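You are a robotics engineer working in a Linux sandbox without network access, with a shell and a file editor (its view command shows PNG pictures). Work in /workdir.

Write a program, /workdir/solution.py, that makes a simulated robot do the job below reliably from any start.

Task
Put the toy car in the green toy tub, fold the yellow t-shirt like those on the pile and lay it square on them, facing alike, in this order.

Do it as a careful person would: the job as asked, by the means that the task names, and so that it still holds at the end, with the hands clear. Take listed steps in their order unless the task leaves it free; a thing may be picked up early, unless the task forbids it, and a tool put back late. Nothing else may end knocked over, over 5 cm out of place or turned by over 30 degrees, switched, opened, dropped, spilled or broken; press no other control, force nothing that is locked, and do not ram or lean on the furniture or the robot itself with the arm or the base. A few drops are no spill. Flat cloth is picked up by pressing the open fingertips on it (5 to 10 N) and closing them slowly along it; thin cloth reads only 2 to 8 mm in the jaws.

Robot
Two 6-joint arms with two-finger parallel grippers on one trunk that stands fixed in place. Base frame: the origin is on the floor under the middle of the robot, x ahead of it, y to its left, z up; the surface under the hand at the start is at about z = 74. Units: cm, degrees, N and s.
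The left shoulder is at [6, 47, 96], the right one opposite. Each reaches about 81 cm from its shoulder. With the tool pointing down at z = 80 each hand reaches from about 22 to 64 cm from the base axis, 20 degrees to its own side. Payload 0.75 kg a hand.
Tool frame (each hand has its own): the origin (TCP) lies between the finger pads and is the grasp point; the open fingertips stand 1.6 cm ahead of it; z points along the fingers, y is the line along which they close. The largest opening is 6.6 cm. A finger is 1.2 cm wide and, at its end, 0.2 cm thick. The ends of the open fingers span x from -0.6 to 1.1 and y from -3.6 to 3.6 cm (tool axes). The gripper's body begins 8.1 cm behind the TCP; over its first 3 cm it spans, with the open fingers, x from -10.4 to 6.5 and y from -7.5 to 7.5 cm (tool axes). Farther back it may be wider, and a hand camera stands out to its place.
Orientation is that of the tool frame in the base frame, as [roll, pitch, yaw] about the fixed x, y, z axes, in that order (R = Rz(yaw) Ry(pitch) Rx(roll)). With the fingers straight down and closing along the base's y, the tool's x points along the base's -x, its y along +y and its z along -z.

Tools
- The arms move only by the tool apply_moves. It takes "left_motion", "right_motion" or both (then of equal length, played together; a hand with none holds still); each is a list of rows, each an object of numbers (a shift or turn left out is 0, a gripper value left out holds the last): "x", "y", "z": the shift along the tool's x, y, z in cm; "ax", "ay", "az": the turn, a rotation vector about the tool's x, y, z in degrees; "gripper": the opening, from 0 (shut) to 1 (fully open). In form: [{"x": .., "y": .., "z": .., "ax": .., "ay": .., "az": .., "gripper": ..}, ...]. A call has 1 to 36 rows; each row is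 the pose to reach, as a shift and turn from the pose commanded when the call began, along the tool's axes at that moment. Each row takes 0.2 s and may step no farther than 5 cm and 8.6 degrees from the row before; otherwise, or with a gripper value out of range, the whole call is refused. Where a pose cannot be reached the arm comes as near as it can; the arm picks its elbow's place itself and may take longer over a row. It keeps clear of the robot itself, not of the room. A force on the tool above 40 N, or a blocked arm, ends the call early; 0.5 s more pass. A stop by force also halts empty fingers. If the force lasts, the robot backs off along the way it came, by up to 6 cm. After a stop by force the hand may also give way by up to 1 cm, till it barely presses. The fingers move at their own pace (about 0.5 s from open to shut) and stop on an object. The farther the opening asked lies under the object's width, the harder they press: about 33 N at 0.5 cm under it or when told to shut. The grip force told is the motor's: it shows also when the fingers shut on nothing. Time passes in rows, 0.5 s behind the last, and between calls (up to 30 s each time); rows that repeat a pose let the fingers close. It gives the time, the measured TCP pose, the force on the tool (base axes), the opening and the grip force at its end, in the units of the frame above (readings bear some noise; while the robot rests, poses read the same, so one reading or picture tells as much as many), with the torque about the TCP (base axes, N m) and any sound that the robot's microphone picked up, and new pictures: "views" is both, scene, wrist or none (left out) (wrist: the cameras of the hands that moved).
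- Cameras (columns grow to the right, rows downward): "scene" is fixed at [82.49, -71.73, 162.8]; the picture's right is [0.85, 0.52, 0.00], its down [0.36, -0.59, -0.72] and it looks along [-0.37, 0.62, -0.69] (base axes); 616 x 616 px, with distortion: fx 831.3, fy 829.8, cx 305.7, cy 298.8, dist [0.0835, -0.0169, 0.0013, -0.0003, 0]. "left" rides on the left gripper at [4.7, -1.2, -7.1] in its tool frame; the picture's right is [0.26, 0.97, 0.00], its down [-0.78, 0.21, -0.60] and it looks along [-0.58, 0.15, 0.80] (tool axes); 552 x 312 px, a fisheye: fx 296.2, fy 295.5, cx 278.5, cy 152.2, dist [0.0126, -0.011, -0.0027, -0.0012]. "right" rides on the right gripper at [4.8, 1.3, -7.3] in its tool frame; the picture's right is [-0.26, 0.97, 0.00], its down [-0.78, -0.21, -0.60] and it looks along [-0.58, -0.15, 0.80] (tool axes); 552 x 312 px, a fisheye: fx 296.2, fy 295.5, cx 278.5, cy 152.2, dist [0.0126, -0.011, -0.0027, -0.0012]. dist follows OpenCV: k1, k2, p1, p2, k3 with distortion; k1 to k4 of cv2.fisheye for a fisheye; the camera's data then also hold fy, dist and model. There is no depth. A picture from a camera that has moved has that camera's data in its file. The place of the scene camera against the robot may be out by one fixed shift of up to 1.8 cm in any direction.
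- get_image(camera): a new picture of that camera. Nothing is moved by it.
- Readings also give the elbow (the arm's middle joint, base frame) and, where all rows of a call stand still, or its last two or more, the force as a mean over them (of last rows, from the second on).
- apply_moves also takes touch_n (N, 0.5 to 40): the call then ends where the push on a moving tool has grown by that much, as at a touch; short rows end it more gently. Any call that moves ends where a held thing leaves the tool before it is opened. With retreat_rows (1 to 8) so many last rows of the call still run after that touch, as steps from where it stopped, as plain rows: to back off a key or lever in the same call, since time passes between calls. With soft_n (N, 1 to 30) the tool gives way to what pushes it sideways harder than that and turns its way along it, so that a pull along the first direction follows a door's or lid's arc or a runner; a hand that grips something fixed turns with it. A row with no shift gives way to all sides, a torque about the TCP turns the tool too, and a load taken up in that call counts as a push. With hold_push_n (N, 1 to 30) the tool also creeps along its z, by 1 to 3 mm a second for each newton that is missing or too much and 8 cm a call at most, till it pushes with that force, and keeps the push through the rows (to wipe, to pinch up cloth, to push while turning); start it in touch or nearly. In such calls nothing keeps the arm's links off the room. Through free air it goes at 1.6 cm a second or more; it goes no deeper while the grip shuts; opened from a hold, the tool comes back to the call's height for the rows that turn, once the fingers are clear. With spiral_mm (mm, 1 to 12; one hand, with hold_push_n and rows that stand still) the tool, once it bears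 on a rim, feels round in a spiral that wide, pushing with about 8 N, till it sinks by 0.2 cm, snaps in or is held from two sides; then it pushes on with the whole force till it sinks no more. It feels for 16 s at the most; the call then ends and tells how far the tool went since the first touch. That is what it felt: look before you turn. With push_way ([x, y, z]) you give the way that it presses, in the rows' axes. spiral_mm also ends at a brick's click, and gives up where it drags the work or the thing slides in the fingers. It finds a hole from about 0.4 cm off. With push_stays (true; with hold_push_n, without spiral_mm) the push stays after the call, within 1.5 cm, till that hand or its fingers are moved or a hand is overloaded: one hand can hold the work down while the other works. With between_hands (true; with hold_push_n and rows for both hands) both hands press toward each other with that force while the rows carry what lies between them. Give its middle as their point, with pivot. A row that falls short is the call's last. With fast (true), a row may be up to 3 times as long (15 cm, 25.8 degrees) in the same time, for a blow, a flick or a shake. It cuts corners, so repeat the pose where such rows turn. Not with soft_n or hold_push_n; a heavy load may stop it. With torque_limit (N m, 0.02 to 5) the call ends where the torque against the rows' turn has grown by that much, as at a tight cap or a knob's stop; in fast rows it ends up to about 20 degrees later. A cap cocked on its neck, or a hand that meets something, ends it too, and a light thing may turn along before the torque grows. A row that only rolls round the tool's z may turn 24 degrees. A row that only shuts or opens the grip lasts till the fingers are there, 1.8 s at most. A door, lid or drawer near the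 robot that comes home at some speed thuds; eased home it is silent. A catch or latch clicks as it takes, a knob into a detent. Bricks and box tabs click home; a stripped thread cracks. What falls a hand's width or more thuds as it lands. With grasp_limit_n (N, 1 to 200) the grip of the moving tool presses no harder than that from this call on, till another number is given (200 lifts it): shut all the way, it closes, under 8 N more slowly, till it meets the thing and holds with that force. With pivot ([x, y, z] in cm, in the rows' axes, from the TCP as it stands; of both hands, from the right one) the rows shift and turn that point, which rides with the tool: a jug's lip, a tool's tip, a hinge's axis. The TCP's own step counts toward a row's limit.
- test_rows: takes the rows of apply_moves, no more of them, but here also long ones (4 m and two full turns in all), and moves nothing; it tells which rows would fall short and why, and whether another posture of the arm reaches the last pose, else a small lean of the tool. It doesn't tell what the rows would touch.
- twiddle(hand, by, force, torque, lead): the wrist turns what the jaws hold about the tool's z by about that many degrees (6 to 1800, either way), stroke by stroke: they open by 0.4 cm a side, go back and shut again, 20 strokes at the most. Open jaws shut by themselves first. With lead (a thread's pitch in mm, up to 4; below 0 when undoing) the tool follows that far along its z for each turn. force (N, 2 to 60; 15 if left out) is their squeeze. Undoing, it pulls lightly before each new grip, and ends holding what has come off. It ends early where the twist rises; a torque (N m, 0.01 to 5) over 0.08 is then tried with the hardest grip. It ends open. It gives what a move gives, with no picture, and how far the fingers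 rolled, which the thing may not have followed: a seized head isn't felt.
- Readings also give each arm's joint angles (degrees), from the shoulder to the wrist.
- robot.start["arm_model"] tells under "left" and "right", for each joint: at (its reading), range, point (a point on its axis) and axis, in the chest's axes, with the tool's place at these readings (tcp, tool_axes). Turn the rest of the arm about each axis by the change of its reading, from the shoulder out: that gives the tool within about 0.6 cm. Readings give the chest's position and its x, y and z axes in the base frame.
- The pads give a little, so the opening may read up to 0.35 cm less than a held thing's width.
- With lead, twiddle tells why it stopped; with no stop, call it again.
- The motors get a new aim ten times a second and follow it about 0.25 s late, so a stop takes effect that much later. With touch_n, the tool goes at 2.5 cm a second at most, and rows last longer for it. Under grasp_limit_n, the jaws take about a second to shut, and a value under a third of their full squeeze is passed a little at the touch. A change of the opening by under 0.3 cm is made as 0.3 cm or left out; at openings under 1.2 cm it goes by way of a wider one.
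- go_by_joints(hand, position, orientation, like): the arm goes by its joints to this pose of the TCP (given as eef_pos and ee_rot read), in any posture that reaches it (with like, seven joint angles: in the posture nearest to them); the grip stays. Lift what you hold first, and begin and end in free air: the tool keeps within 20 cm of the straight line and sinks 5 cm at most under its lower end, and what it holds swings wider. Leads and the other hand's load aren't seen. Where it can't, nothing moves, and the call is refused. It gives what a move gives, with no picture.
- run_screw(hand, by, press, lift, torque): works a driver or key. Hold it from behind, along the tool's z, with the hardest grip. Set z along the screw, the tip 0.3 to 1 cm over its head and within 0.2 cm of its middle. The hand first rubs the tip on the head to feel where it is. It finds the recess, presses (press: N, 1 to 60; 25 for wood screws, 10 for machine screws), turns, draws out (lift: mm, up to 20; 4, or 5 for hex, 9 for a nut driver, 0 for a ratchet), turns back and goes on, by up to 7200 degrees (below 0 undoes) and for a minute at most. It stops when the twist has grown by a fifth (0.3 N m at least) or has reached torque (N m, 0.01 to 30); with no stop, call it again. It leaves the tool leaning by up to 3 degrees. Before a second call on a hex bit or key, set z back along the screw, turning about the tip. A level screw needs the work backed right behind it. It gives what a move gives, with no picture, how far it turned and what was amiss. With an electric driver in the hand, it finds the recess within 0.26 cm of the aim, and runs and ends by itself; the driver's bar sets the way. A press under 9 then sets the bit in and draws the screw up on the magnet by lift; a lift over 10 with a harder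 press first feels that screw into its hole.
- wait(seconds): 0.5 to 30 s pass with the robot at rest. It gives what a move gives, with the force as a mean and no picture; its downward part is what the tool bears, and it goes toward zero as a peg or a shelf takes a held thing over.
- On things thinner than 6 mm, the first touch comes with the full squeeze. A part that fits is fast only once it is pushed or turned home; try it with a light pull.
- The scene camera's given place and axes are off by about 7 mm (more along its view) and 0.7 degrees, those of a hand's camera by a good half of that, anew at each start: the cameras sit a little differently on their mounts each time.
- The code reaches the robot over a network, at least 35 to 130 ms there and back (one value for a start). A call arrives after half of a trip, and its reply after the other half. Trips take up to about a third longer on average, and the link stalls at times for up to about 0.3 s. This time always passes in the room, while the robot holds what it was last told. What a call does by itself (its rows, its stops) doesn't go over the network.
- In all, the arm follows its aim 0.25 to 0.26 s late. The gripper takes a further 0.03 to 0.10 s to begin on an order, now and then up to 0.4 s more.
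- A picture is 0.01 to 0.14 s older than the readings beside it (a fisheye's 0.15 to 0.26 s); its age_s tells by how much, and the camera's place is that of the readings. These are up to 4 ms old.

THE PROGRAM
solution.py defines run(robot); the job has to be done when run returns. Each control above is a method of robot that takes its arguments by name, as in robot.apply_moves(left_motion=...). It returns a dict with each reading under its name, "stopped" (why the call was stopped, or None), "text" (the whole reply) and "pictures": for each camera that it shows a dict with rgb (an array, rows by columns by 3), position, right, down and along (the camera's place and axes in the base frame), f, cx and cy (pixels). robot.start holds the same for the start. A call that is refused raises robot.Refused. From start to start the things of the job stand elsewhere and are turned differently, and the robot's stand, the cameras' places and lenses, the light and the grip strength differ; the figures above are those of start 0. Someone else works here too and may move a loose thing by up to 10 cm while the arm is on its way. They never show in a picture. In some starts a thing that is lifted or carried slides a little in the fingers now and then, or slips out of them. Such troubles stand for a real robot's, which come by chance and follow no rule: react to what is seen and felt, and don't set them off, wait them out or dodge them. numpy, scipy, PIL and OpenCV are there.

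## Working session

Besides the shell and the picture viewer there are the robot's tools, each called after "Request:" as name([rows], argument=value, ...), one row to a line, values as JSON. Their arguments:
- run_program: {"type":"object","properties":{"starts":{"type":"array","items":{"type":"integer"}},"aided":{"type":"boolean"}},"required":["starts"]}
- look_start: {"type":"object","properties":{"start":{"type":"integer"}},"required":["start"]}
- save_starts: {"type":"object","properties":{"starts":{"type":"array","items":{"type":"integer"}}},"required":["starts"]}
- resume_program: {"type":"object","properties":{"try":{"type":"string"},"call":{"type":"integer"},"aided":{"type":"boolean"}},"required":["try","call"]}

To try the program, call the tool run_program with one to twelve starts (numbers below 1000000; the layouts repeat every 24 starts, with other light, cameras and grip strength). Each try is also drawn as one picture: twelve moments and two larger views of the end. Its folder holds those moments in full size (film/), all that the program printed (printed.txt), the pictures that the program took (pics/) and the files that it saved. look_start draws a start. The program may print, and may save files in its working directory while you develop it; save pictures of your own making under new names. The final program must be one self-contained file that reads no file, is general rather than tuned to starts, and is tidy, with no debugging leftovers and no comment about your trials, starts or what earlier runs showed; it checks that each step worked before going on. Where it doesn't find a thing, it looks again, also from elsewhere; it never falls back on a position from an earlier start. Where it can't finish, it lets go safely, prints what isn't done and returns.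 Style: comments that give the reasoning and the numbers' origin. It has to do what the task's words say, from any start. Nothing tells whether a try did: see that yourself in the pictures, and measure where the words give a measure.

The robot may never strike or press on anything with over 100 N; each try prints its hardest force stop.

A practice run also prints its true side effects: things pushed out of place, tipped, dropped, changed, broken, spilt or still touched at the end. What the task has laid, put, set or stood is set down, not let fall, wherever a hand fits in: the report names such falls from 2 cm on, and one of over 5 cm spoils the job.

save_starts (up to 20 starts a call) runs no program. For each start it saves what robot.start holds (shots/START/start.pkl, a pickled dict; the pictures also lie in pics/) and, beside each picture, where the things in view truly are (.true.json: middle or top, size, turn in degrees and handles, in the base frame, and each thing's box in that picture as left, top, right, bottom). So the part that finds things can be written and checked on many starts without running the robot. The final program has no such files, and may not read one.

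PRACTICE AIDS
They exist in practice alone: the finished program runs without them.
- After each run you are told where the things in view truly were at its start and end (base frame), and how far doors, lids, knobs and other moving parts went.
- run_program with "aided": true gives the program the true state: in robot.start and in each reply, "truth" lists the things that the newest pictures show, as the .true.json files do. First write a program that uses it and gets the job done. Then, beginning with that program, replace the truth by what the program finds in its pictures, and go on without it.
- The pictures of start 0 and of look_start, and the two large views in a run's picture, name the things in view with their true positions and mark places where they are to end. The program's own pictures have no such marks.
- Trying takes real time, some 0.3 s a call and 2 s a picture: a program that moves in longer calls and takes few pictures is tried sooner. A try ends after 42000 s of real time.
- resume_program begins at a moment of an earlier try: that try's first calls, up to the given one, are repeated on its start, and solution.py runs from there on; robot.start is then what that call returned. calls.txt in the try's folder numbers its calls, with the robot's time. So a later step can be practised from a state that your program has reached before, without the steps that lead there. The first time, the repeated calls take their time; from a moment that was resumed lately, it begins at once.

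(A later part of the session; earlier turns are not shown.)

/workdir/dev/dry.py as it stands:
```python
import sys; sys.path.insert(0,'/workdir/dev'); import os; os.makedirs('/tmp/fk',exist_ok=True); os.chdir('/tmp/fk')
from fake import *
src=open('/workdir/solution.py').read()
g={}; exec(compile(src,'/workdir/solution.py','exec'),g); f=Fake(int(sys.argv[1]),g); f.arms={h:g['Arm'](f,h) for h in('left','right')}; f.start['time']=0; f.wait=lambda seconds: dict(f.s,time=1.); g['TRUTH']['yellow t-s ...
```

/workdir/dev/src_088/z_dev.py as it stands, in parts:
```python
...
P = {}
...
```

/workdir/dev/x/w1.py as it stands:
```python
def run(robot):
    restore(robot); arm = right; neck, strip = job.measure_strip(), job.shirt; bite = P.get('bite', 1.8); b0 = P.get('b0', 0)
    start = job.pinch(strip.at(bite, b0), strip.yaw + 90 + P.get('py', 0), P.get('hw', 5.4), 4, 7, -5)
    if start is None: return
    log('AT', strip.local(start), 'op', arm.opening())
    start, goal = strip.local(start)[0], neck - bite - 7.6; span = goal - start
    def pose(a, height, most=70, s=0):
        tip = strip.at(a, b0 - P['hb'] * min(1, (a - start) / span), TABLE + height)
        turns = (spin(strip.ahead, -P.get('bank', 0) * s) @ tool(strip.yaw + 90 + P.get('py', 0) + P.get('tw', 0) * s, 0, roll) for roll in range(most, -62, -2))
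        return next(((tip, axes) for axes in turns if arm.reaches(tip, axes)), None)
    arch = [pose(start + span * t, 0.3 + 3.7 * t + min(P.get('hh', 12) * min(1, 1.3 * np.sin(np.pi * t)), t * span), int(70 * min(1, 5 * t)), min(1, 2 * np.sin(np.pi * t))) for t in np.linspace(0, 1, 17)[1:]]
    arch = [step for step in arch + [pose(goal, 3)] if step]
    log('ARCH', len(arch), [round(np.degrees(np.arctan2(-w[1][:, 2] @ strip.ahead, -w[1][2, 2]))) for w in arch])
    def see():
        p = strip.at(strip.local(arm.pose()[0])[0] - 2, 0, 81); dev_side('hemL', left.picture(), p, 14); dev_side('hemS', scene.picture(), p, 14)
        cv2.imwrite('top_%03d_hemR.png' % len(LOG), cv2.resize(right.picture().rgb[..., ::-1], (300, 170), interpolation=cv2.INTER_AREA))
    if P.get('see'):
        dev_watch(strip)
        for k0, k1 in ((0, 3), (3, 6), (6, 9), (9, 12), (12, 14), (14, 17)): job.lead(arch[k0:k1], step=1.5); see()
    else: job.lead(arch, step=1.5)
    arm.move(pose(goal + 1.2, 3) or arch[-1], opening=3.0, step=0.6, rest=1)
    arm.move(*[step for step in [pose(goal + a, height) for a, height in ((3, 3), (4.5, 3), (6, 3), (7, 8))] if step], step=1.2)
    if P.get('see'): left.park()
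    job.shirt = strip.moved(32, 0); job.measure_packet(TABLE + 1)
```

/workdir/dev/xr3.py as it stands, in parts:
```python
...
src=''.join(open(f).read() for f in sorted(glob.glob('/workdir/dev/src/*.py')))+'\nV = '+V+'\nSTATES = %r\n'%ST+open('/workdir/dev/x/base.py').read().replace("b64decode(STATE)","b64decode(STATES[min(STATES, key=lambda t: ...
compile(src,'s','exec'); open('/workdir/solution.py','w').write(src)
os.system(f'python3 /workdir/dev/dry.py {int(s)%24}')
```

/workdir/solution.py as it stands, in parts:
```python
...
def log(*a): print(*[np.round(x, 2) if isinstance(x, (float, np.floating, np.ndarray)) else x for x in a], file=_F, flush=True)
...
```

```bash
cd /workdir && ls -dt runs/* | head -3; cat > dev/hv.py <<'E'
import cv2,glob,numpy as np,sys
R=[]
for r in sys.argv[1:]:
    d=glob.glob(f'/workdir/runs/{r}_*')[0]
    for k in 'LSR':
        ims=[cv2.imread(f) for f in sorted(glob.glob(d+f'/top_*_hem{k}.png'))]; h=ims[0].shape[0]
        pk=cv2.resize(cv2.imread(sorted(glob.glob(d+('/top_*_packet.png' if k=='L' else '/top_*_strip.png')))[-1]),(200,200)); e=np.zeros((h,200,3),np.uint8); e[:min(h,200)]=pk[:min(h,200)]
        R.append(np.hstack(ims+[e*(k!='R')]))
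cv2.imwrite('/workdir/dev/s.jpg',np.vstack(R),[1,92])
E
python3 dev/hv.py 090 091; grep -h -E "^(AT|ARCH|PINCH)" runs/09[01]*/log.txt
```

```text
runs/091_start417
runs/090_start443
runs/089_start442
PINCH 0.54 33.2
AT [1.9  0.09] op 0.54
ARCH 17 [21, 43, 63, 58, 52, 46, 42, 38, 36, 30, 24, 18, 14, 10, 6, 0, 0]
PINCH 0.49 33.0
AT [1.93 0.36] op 0.49
ARCH 17 [21, 43, 63, 58, 52, 46, 42, 38, 32, 26, 20, 14, 10, 6, 2, -2, -2]
```

View /workdir/dev/s.jpg

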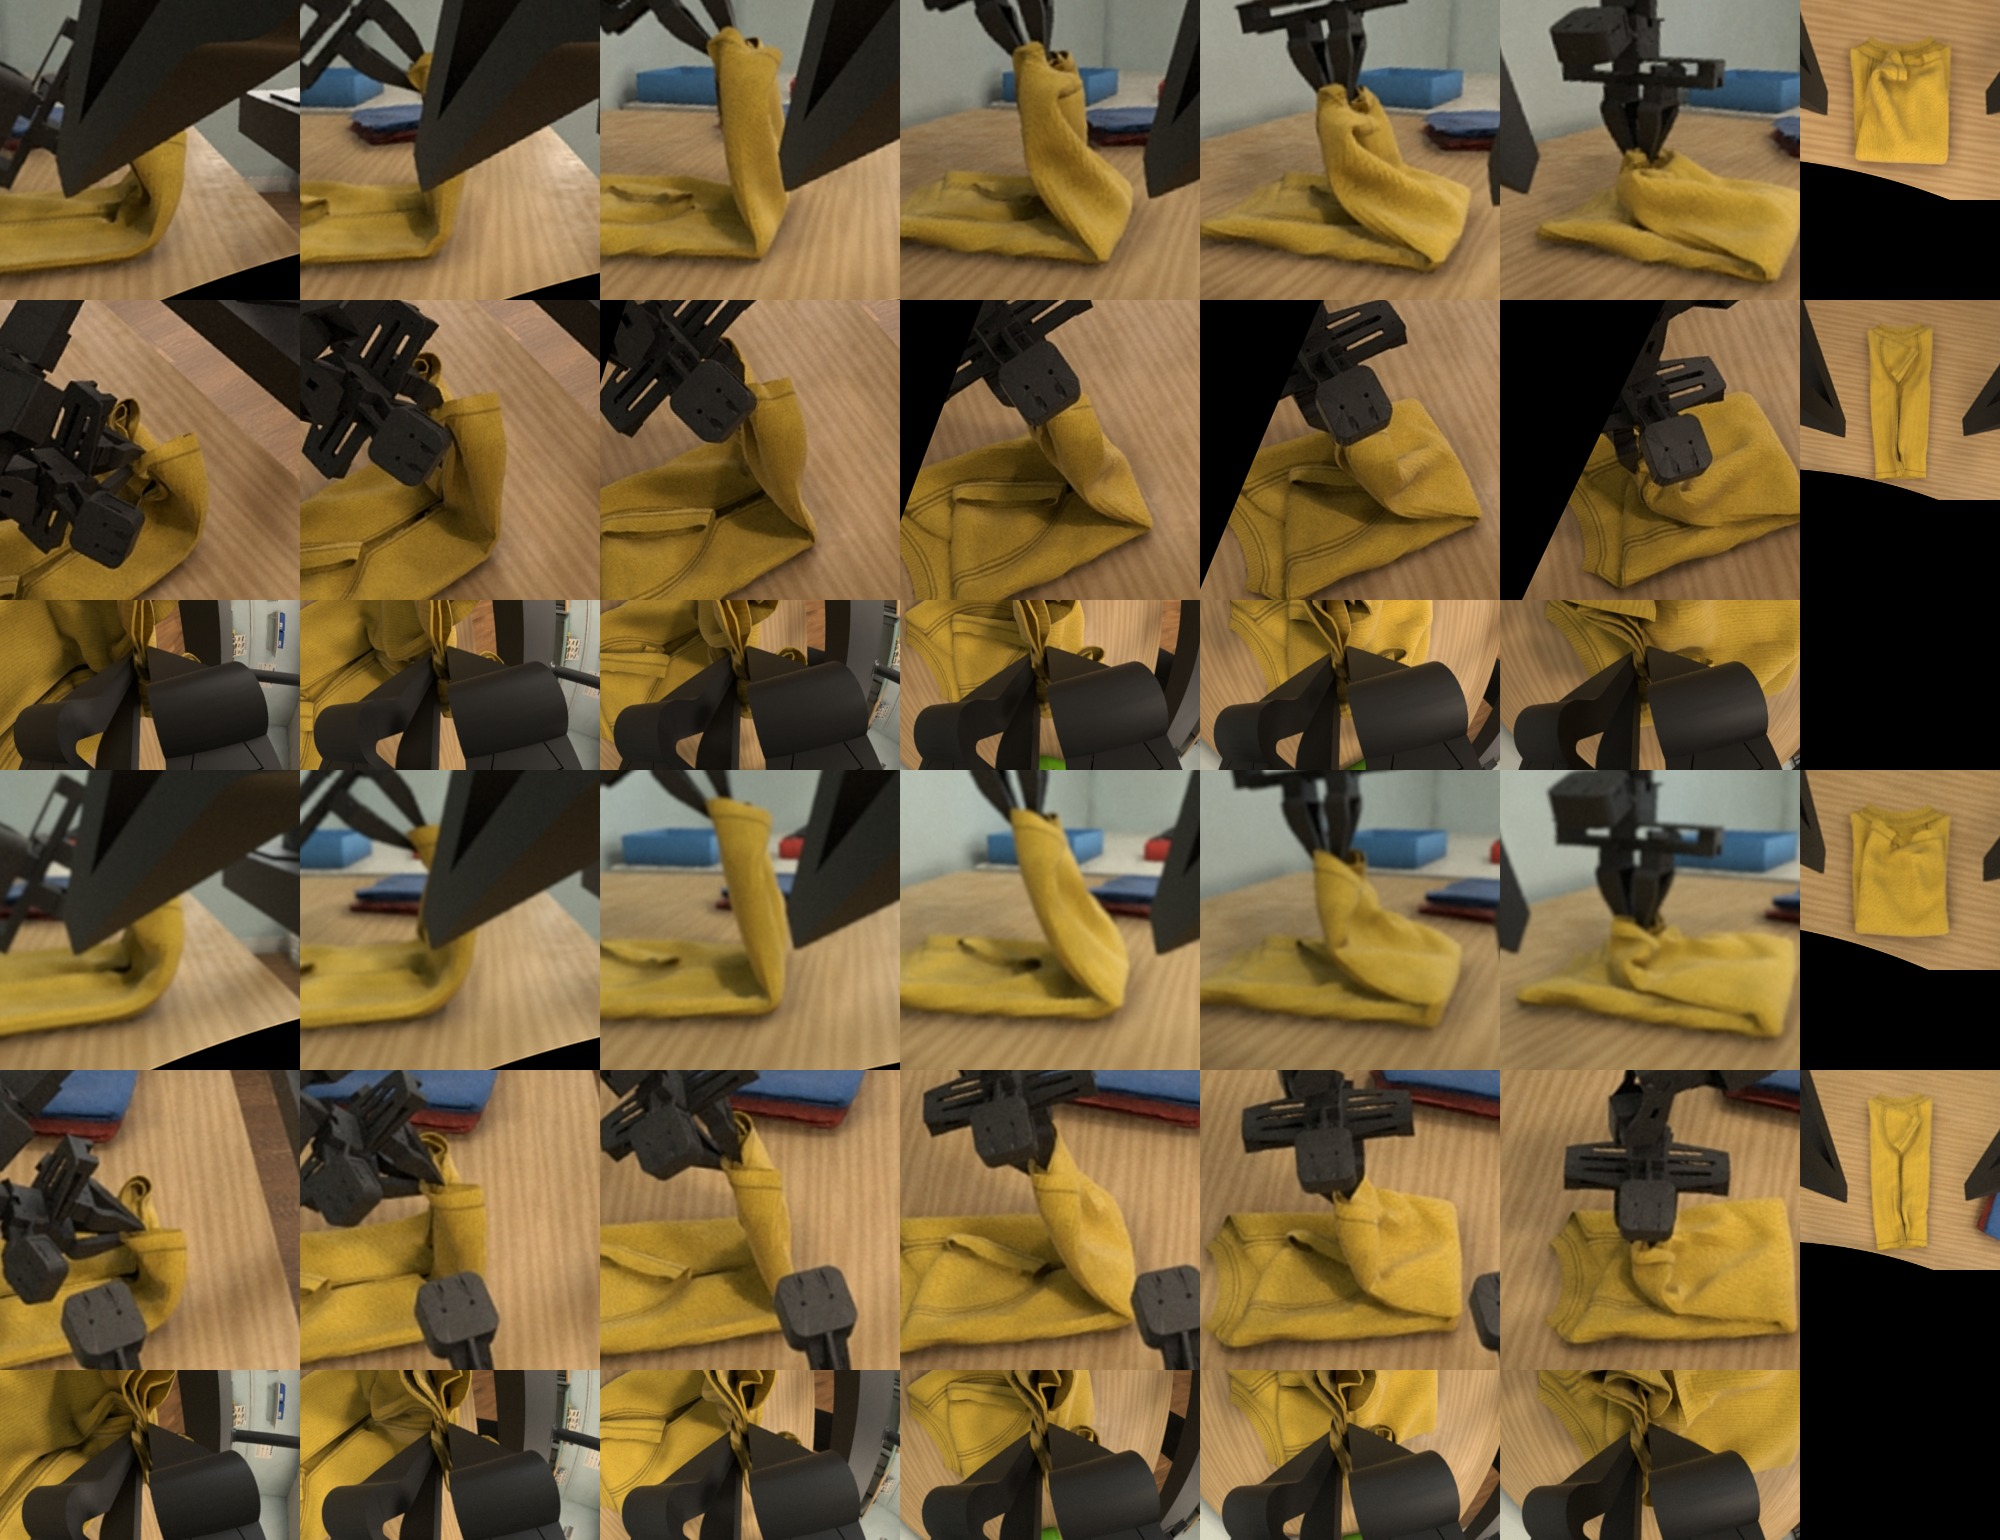

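```bash
cd /workdir
cat > dev/sv2.sh <<'E'
#!/bin/bash
# sets the variant in the experiment file without rebuilding it
python3 - "$1" <<'P'
import re,sys
s=open('/workdir/solution.py').read(); s=re.sub(r'(?m)^V = .*$',lambda m:'V = '+sys.argv[1],s); compile(s,'s','exec'); open('/workdir/solution.py','w').write(s)
P
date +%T
E
chmod +x dev/sv2.sh; cat > dev/pv.py <<'E'
"""pv.py kind runs...: last picture of that kind of each run"""
import cv2,glob,numpy as np,sys
T=[]
for r in sys.argv[2:]:
    d=glob.glob(f'/workdir/runs/{int(r):03d}_*')[0]; fs=sorted(glob.glob(d+f'/top_*_{sys.argv[1]}.png'))
    im=cv2.imread(fs[-1]) if fs else np.ones((360,360,3),np.uint8); im=np.clip((im/np.percentile(im[...,2],95))**1.4*230,0,255).astype(np.uint8)
    v=[l for l in open(d+'/log.txt') if l.startswith('VARIANT')][0][8:].strip().replace("'",'').replace(': ','=').strip('{}')
    cv2.putText(im,d[-12:],(3,16),0,.5,(255,255,255),2); cv2.putText(im,v,(3,352),0,.5,(255,255,255),1); T.append(im)
while len(T)%min(4,len(T)): T.append(T[0]*0)
cv2.imwrite('/workdir/dev/s.jpg',np.vstack([np.hstack(T[i:i+4]) for i in range(0,len(T),4)]),[1,90])
E
dev/sv2.sh 'dict(bank=25)'
```

```text
12:01:16
```

Request:
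resume_program(try="087_start417", call=107, aided=true)

```text
start 417: the program ran to its end; ended at 239 s after 18 calls; force stops 0; side effects: none; picture: runs/092_start417/film.png
truly, at the start (base frame, cm): toy car middle [38.5, 17.3, 76.2], turned -74.0 degrees; toy tub top [56.8, 15.8, 74.4], turned -86.0 degrees; yellow t-shirt middle [50.2, -24.7, 74.2], its own corners (two of the hem, then the upper outer ends) [[29.1, -43.9, 74.2], [25.3, -10.8, 74.2], [58.8, 1.6, 74.3], [64.4, -48.5, 74.3]], the middle of its top edge [70.4, -22.5, 74.2], 100% lying open; green toy tub middle [56.8, 15.8, 76.2], turned -86.0 degrees
truly, at the end (base frame, cm): toy car middle [56.6, 16.1, 76.6], turned -86.0 degrees; toy tub top [56.8, 15.8, 74.4], turned -86.0 degrees; yellow t-shirt middle [55.6, -25.3, 75.4], its own corners (two of the hem, then the upper outer ends) [[62.9, -25.0, 75.7], [64.1, -24.0, 75.3], [61.8, -29.6, 75.7], [59.6, -18.0, 75.0]], the middle of its top edge [67.9, -23.4, 74.2], 27% lying open; green toy tub middle [56.8, 15.8, 76.2], turned -86.0 degrees
```

```bash
cd /workdir && dev/sv2.sh 'dict(b0=1.0)'
```

```text
12:08:26
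```

Request:
resume_program(try="087_start417", call=107, aided=true)

```text
start 417: the program ran to its end; ended at 239 s after 18 calls; force stops 0; side effects: none; picture: runs/093_start417/film.png
truly, at the start (base frame, cm): toy car middle [38.5, 17.3, 76.2], turned -74.0 degrees; toy tub top [56.8, 15.8, 74.4], turned -86.0 degrees; yellow t-shirt middle [50.2, -24.7, 74.2], its own corners (two of the hem, then the upper outer ends) [[29.1, -43.9, 74.2], [25.3, -10.8, 74.2], [58.8, 1.6, 74.3], [64.4, -48.5, 74.3]], the middle of its top edge [70.4, -22.5, 74.2], 100% lying open; green toy tub middle [56.8, 15.8, 76.2], turned -86.0 degrees
truly, at the end (base frame, cm): toy car middle [56.6, 16.1, 76.6], turned -86.0 degrees; toy tub top [56.8, 15.8, 74.4], turned -86.0 degrees; yellow t-shirt middle [55.6, -25.4, 75.3], its own corners (two of the hem, then the upper outer ends) [[63.4, -25.5, 75.7], [64.5, -25.0, 74.9], [61.5, -29.5, 75.7], [59.3, -18.0, 74.9]], the middle of its top edge [67.6, -23.4, 74.2], 27% lying open; green toy tub middle [56.8, 15.8, 76.2], turned -86.0 degrees
```

```bash
cd /workdir && dev/sv2.sh 'dict(tw=-25)'
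```

```text
12:15:13
```

Request:
resume_program(try="087_start417", call=107, aided=true)

```text
start 417: the program ran to its end; ended at 222 s after 14 calls; force stops 0; side effects: none; picture: runs/094_start417/film.png
truly, at the start (base frame, cm): toy car middle [38.5, 17.3, 76.2], turned -74.0 degrees; toy tub top [56.8, 15.8, 74.4], turned -86.0 degrees; yellow t-shirt middle [50.2, -24.7, 74.2], its own corners (two of the hem, then the upper outer ends) [[29.1, -43.9, 74.2], [25.3, -10.8, 74.2], [58.8, 1.6, 74.3], [64.4, -48.5, 74.3]], the middle of its top edge [70.4, -22.5, 74.2], 100% lying open; green toy tub middle [56.8, 15.8, 76.2], turned -86.0 degrees
truly, at the end (base frame, cm): toy car middle [56.6, 16.1, 76.6], turned -86.0 degrees; toy tub top [56.8, 15.8, 74.4], turned -86.0 degrees; yellow t-shirt middle [55.8, -25.5, 75.3], its own corners (two of the hem, then the upper outer ends) [[63.8, -26.3, 75.5], [64.9, -25.4, 74.7], [61.7, -29.6, 75.6], [59.4, -18.0, 75.0]], the middle of its top edge [67.7, -23.4, 74.2], 27% lying open; green toy tub middle [56.8, 15.8, 76.2], turned -86.0 degrees
```

```bash
cd /workdir; python3 dev/pv.py packet 91 92 93 94; grep -h -E "^(AT|ARCH)" runs/09[234]*/log.txt
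```

```text
AT [2.02 0.11] op 0.65
ARCH 17 [21, 45, 58, 51, 45, 39, 35, 30, 26, 18, 11, 7, 2, 0, -2, -2, -2]
AT [1.82 1.27] op 0.7
ARCH 17 [21, 43, 63, 56, 50, 44, 40, 36, 32, 24, 18, 12, 8, 4, 0, -4, -4]
AT [2.03 0.27] op 0.52
ARCH 17 [21, 41, 63, 68, 62, 55, 49, 45, 39, 30, 22, 16, 11, 6, 2, -2, -2]
```

View /workdir/dev/s.jpg

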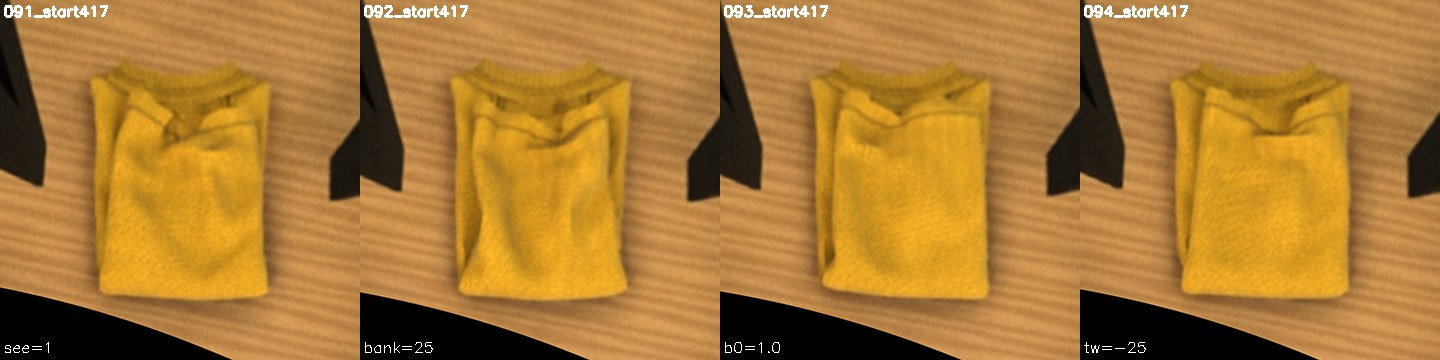

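Request:
resume_program(try="089_start443", call=98, aided=true)

```text
start 443: the program ran to its end; ended at 209 s after 14 calls; force stops 0; side effects: none; picture: runs/095_start443/film.png
truly, at the start (base frame, cm): toy car middle [41.1, -6.3, 76.2], turned 83.0 degrees; toy tub top [55.3, 9.3, 74.4], turned -56.0 degrees; yellow t-shirt middle [47.3, -30.1, 74.2], its own corners (two of the hem, then the upper outer ends) [[26.1, -49.2, 74.2], [22.5, -16.0, 74.2], [56.1, -3.8, 74.3], [61.4, -54.0, 74.3]], the middle of its top edge [67.5, -28.0, 74.2], 100% lying open; green toy tub middle [55.3, 9.3, 76.2], turned -56.0 degrees
truly, at the end (base frame, cm): toy car middle [55.1, 9.0, 76.6], turned 123.0 degrees; toy tub top [55.3, 9.4, 74.4], turned -56.0 degrees; yellow t-shirt middle [56.1, -30.2, 75.4], its own corners (two of the hem, then the upper outer ends) [[65.1, -30.8, 74.6], [65.6, -28.8, 75.4], [60.9, -33.6, 75.2], [60.3, -24.8, 74.9]], the middle of its top edge [67.4, -28.7, 74.2], 26% lying open; fan capacitor middle [30.4, 70.5, 74.9], turned -84.0 degrees; orange tape roll middle [41.0, 71.0, 74.9], turned 90.0 degrees; green toy tub middle [55.3, 9.4, 76.2], turned -56.0 degrees
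```

```bash
cd /workdir; python3 dev/pv.py packet 90 95; grep -v TRUTH runs/092*/log.txt | cut -c1-200;  grep -h -E "^(AT|ARCH)" runs/095*/log.txt
```

```text
VARIANT {'bank': 25}
RESUME 190.8 191.8
1 look<look_at r 192.8 [ 30.4 -24.6 111.2] err [-0.   0.3  0.3] F [7.9, 7.2, 5.4] op 6.6 0.0  
STRIP [ 27.46 -28.77] 6.46 neck 42.3 width [14.2, 14.8, 15.2, 15.8, 16.3, 16.5, 16.5, 16.8, 16.9, 17.3]
3 set_on<pinch r 197.0 [ 29.3 -28.8  78.5] err [0.4 1.  0.7] F [1.0, 0.1, 3.4] op 5.41 0.2  
4 set_on<pinch r 198.1 [ 29.2 -28.8  74.8] err [0.4 1.2 0.7] F [1.3, 0.9, 3.4] op 5.41 0.0  
5 set_on<pinch r 200.7 [ 28.9 -30.   74.8] err [ 0.3  1.4 -0.5] F [0.3, 1.6, 0.5] op 5.38 0.0  
6 pinch<run r 207.3 [ 28.9 -30.   73.5] err [0.6 1.3 0.9] F [-0.8, -1.6, 9.9] op 0.73 7.4  
7 lift<pinch r 208.5 [ 28.9 -30.   75.9] err [0.1 1.  0.2] F [3.8, 4.3, -5.5] op 0.65 5.6  
8 lift<pinch r 209.3 [ 28.9 -30.   75.9] err [0.1 1.  0.2] F [3.4, 3.2, -5.8] op 0.65 5.7  
9 lift<pinch r 215.1 [ 28.9 -30.   75.9] err [0.1 0.9 0.2] F [2.7, 1.7, -4.7] op 0.65 5.7  
10 lift<pinch r 215.8 [ 28.9 -30.   75.9] err [0.1 0.9 0.2] F [1.5, 1.8, -4.0] op 0.65 5.5  
11 lift<pinch r 221.6 [ 28.9 -30.   75.9] err [0.1 0.9 0.3] F [1.8, 2.4, -5.0] op 0.65 5.6  
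PINCH 0.65 5.6
AT [2.02 0.11] op 0.65
ARCH 17 [21, 45, 58, 51, 45, 39, 35, 30, 26, 18, 11, 7, 2, 0, -2, -2, -2]
12 lead<run r 229.5 [ 58.4 -26.3  80.7] err [0.1 1.  1. ] F [-0.9, 1.3, 2.6] op 0.65 4.9  
13 lead<run r 230.9 [ 60.2 -26.1  76.8] err [-0.2  1.2  0.8] F [-3.2, -0.7, 3.2] op 0.65 4.9  
14 run<<module> r 232.3 [ 61.4 -26.   76.8] err [-0.4  1.2  0. ] F [9.1, 3.4, 0.1] op 3.04 0.0  
15 run<<module> r 235.1 [ 67.2 -25.2  81.7] err [-0.6  0.9 -1.4] F [15.0, 5.6, -3.9] op 3.04 0.0  
16 look<measure_packet r 239.1 [ 44.9 -22.6 105.4] err [ 0.   0.4 -0.6] F [3.7, 1.9, -2.1] op 6.6 0.1  
PACKET [ 56.89 -25.53] 8.46 size 23.73 17.59
AT [1.86 0.08] op 0.54
ARCH 17 [21, 41, 63, 68, 60, 53, 49, 45, 41, 35, 28, 20, 15, 9, 6, 0, 0]
```

View /workdir/dev/s.jpg

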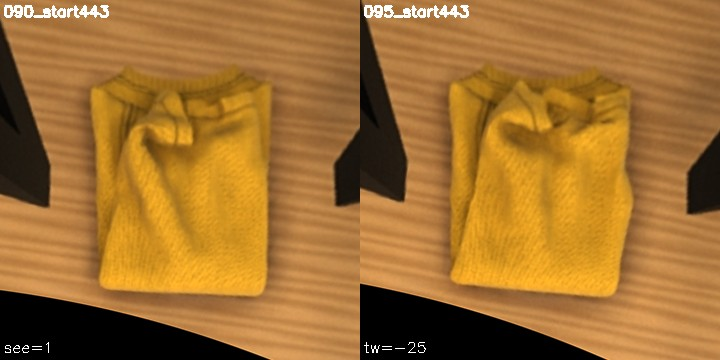

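```bash
cd /workdir && python3 - <<'E'
s=open('dev/x/w1.py').read()
s=s.replace("int(70 * min(1, 5 * t)), min(1, 2 * np.sin(np.pi * t)))","int(P.get('roll', 70) * min(1, 5 * t)), min(1, 2 * np.sin(np.pi * t)) if not P.get('late') else np.clip(2.5 * t - .7, 0, 1))")
s=s.replace("arch = [step for step in arch + [pose(goal, 3)] if step]","""if P.get('back'): arch = [pose(start - P['back'], 1.8, 0), pose(start - P['back'], 5, 20), pose(start + 1, 10, 45)] + arch[4:]
    if P.get('taut'): arch = arch[:8] + [pose(neck / 2 + P['taut'] * np.cos(t), 1.5 + P['taut'] * np.sin(t)) for t in np.radians([90, 75, 60, 45, 30, 18])]
    arch = [step for step in arch + [pose(goal, 3, 70, P.get('late', 0))] if step]""")
open('dev/x/w1.py','w').write(s)
E
python3 dev/xr3.py w1 'dict(b0=1.3)' 443 417
```

```text
dry 31
089_start443 call 98
087_start417 call 107
```

Request:
resume_program(try="089_start443", call=98, aided=true)

```text
start 443: the program ran to its end; ended at 210 s after 14 calls; force stops 0; side effects: none; picture: runs/096_start443/film.png
truly, at the start (base frame, cm): toy car middle [41.1, -6.3, 76.2], turned 83.0 degrees; toy tub top [55.3, 9.3, 74.4], turned -56.0 degrees; yellow t-shirt middle [47.3, -30.1, 74.2], its own corners (two of the hem, then the upper outer ends) [[26.1, -49.2, 74.2], [22.5, -16.0, 74.2], [56.1, -3.8, 74.3], [61.4, -54.0, 74.3]], the middle of its top edge [67.5, -28.0, 74.2], 100% lying open; green toy tub middle [55.3, 9.3, 76.2], turned -56.0 degrees
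truly, at the end (base frame, cm): toy car middle [55.1, 9.0, 76.6], turned 123.0 degrees; toy tub top [55.3, 9.4, 74.4], turned -56.0 degrees; yellow t-shirt middle [55.8, -30.0, 75.4], its own corners (two of the hem, then the upper outer ends) [[64.3, -30.4, 74.9], [65.3, -28.5, 74.4], [60.8, -33.4, 75.4], [60.2, -24.7, 75.0]], the middle of its top edge [67.4, -28.3, 74.2], 26% lying open; fan capacitor middle [30.4, 70.5, 74.9], turned -84.0 degrees; orange tape roll middle [41.0, 71.0, 74.9], turned 90.0 degrees; green toy tub middle [55.3, 9.4, 76.2], turned -56.0 degrees
```

```bash
cd /workdir && dev/sv2.sh 'dict(bank=30,late=1)'
```

```text
12:28:29
```

Request:
resume_program(try="089_start443", call=98, aided=true)

```text
start 443: the program ran to its end; ended at 211 s after 14 calls; force stops 0; side effects: none; picture: runs/097_start443/film.png
truly, at the start (base frame, cm): toy car middle [41.1, -6.3, 76.2], turned 83.0 degrees; toy tub top [55.3, 9.3, 74.4], turned -56.0 degrees; yellow t-shirt middle [47.3, -30.1, 74.2], its own corners (two of the hem, then the upper outer ends) [[26.1, -49.2, 74.2], [22.5, -16.0, 74.2], [56.1, -3.8, 74.3], [61.4, -54.0, 74.3]], the middle of its top edge [67.5, -28.0, 74.2], 100% lying open; green toy tub middle [55.3, 9.3, 76.2], turned -56.0 degrees
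truly, at the end (base frame, cm): toy car middle [55.1, 9.0, 76.6], turned 123.0 degrees; toy tub top [55.3, 9.4, 74.4], turned -56.0 degrees; yellow t-shirt middle [55.8, -30.1, 75.5], its own corners (two of the hem, then the upper outer ends) [[64.8, -30.0, 74.6], [65.0, -27.4, 74.9], [60.7, -33.8, 75.3], [60.1, -24.8, 74.9]], the middle of its top edge [67.2, -28.7, 74.2], 26% lying open; fan capacitor middle [30.4, 70.5, 74.9], turned -84.0 degrees; orange tape roll middle [41.0, 71.0, 74.9], turned 90.0 degrees; green toy tub middle [55.3, 9.4, 76.2], turned -56.0 degrees
```

```bash
cd /workdir && dev/sv2.sh 'dict(back=3)'
```

```text
12:33:33
```

Request:
resume_program(try="089_start443", call=98, aided=true)

```text
start 443: the program ran to its end; ended at 210 s after 14 calls; force stops 0; side effects: none; picture: runs/098_start443/film.png
truly, at the start (base frame, cm): toy car middle [41.1, -6.3, 76.2], turned 83.0 degrees; toy tub top [55.3, 9.3, 74.4], turned -56.0 degrees; yellow t-shirt middle [47.3, -30.1, 74.2], its own corners (two of the hem, then the upper outer ends) [[26.1, -49.2, 74.2], [22.5, -16.0, 74.2], [56.1, -3.8, 74.3], [61.4, -54.0, 74.3]], the middle of its top edge [67.5, -28.0, 74.2], 100% lying open; green toy tub middle [55.3, 9.3, 76.2], turned -56.0 degrees
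truly, at the end (base frame, cm): toy car middle [55.1, 9.0, 76.6], turned 123.0 degrees; toy tub top [55.3, 9.4, 74.4], turned -56.0 degrees; yellow t-shirt middle [54.7, -29.9, 75.5], its own corners (two of the hem, then the upper outer ends) [[65.0, -29.1, 74.6], [65.5, -27.4, 75.6], [58.7, -33.9, 75.4], [58.2, -25.0, 74.9]], the middle of its top edge [65.2, -29.0, 74.2], 25% lying open; fan capacitor middle [30.4, 70.5, 74.9], turned -84.0 degrees; orange tape roll middle [41.0, 71.0, 74.9], turned 90.0 degrees; green toy tub middle [55.3, 9.4, 76.2], turned -56.0 degrees
```

```bash
cd /workdir && dev/sv2.sh 'dict(taut=17)'
```

```text
12:38:03
```

Request:
resume_program(try="089_start443", call=98, aided=true)

```text
start 443: the program ran to its end; ended at 210 s after 14 calls; force stops 0; side effects: none; picture: runs/099_start443/film.png
truly, at the start (base frame, cm): toy car middle [41.1, -6.3, 76.2], turned 83.0 degrees; toy tub top [55.3, 9.3, 74.4], turned -56.0 degrees; yellow t-shirt middle [47.3, -30.1, 74.2], its own corners (two of the hem, then the upper outer ends) [[26.1, -49.2, 74.2], [22.5, -16.0, 74.2], [56.1, -3.8, 74.3], [61.4, -54.0, 74.3]], the middle of its top edge [67.5, -28.0, 74.2], 100% lying open; green toy tub middle [55.3, 9.3, 76.2], turned -56.0 degrees
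truly, at the end (base frame, cm): toy car middle [55.1, 9.0, 76.6], turned 123.0 degrees; toy tub top [55.3, 9.4, 74.4], turned -56.0 degrees; yellow t-shirt middle [58.2, -29.7, 75.5], its own corners (two of the hem, then the upper outer ends) [[70.1, -29.7, 74.5], [70.8, -27.3, 74.2], [60.8, -33.8, 75.5], [60.2, -24.7, 74.9]], the middle of its top edge [67.4, -28.7, 74.2], 24% lying open; fan capacitor middle [30.4, 70.5, 74.9], turned -84.0 degrees; orange tape roll middle [41.0, 71.0, 74.9], turned 90.0 degrees; green toy tub middle [55.3, 9.4, 76.2], turned -56.0 degrees
```

```bash
cd /workdir; python3 dev/pv.py packet 96 97 98 99; grep -h -E "^(PINCH|AT|ARCH)" runs/09[6-9]*/log.txt
```

```text
PINCH 0.5 32.7
AT [1.97 1.44] op 0.5
ARCH 17 [21, 43, 63, 58, 52, 46, 42, 38, 34, 30, 22, 18, 12, 8, 4, 0, 0]
PINCH 0.5 32.8
AT [2.04 0.2 ] op 0.5
ARCH 17 [21, 43, 63, 58, 52, 46, 41, 35, 32, 26, 18, 12, 7, 2, -2, -7, -7]
PINCH 0.58 32.7
AT [2.03 0.12] op 0.58
ARCH 15 [20, 45, 52, 46, 42, 38, 36, 30, 24, 18, 14, 10, 6, 0, 0]
PINCH 0.54 32.8
AT [1.86 0.08] op 0.54
ARCH 15 [21, 43, 65, 58, 52, 46, 42, 38, 28, 14, 4, -4, -8, -12, 0]
```

View /workdir/dev/s.jpg

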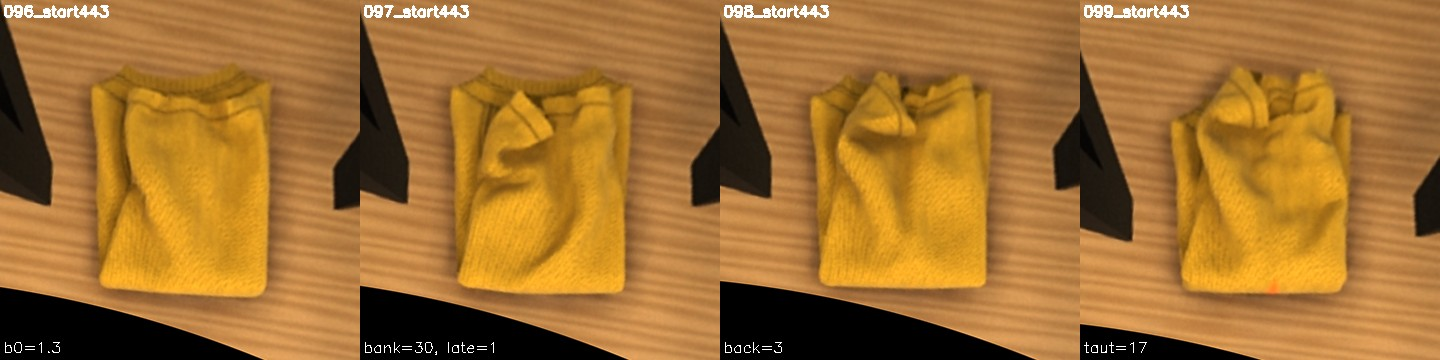

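```bash
cd /workdir; dev/sv2.sh 'dict(b0=0.7)'
```

```text
12:43:28
```

Request:
resume_program(try="089_start443", call=98, aided=true)

```text
start 443: the program ran to its end; ended at 210 s after 14 calls; force stops 0; side effects: none; picture: runs/100_start443/film.png
truly, at the start (base frame, cm): toy car middle [41.1, -6.3, 76.2], turned 83.0 degrees; toy tub top [55.3, 9.3, 74.4], turned -56.0 degrees; yellow t-shirt middle [47.3, -30.1, 74.2], its own corners (two of the hem, then the upper outer ends) [[26.1, -49.2, 74.2], [22.5, -16.0, 74.2], [56.1, -3.8, 74.3], [61.4, -54.0, 74.3]], the middle of its top edge [67.5, -28.0, 74.2], 100% lying open; green toy tub middle [55.3, 9.3, 76.2], turned -56.0 degrees
truly, at the end (base frame, cm): toy car middle [55.1, 9.0, 76.6], turned 123.0 degrees; toy tub top [55.3, 9.4, 74.4], turned -56.0 degrees; yellow t-shirt middle [55.6, -30.0, 75.4], its own corners (two of the hem, then the upper outer ends) [[64.2, -29.9, 75.1], [64.8, -29.0, 74.4], [60.8, -33.7, 75.5], [60.3, -24.8, 74.9]], the middle of its top edge [67.4, -28.7, 74.2], 26% lying open; fan capacitor middle [30.4, 70.5, 74.9], turned -84.0 degrees; orange tape roll middle [41.0, 71.0, 74.9], turned 90.0 degrees; green toy tub middle [55.3, 9.4, 76.2], turned -56.0 degrees
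```

```bash
cd /workdir && dev/sv2.sh 'dict(b0=1.1,hb=.6)'
```

```text
12:47:59
```

Request:
resume_program(try="089_start443", call=98, aided=true)

```text
start 443: the program ran to its end; ended at 209 s after 14 calls; force stops 0; side effects: none; picture: runs/101_start443/film.png
truly, at the start (base frame, cm): toy car middle [41.1, -6.3, 76.2], turned 83.0 degrees; toy tub top [55.3, 9.3, 74.4], turned -56.0 degrees; yellow t-shirt middle [47.3, -30.1, 74.2], its own corners (two of the hem, then the upper outer ends) [[26.1, -49.2, 74.2], [22.5, -16.0, 74.2], [56.1, -3.8, 74.3], [61.4, -54.0, 74.3]], the middle of its top edge [67.5, -28.0, 74.2], 100% lying open; green toy tub middle [55.3, 9.3, 76.2], turned -56.0 degrees
truly, at the end (base frame, cm): toy car middle [55.1, 9.0, 76.6], turned 123.0 degrees; toy tub top [55.3, 9.4, 74.4], turned -56.0 degrees; yellow t-shirt middle [55.4, -29.9, 75.5], its own corners (two of the hem, then the upper outer ends) [[63.7, -28.7, 75.2], [64.8, -26.8, 75.0], [60.8, -33.5, 75.5], [60.1, -24.7, 74.9]], the middle of its top edge [67.3, -28.4, 74.2], 27% lying open; fan capacitor middle [30.4, 70.5, 74.9], turned -84.0 degrees; orange tape roll middle [41.0, 71.0, 74.9], turned 90.0 degrees; green toy tub middle [55.3, 9.4, 76.2], turned -56.0 degrees
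```

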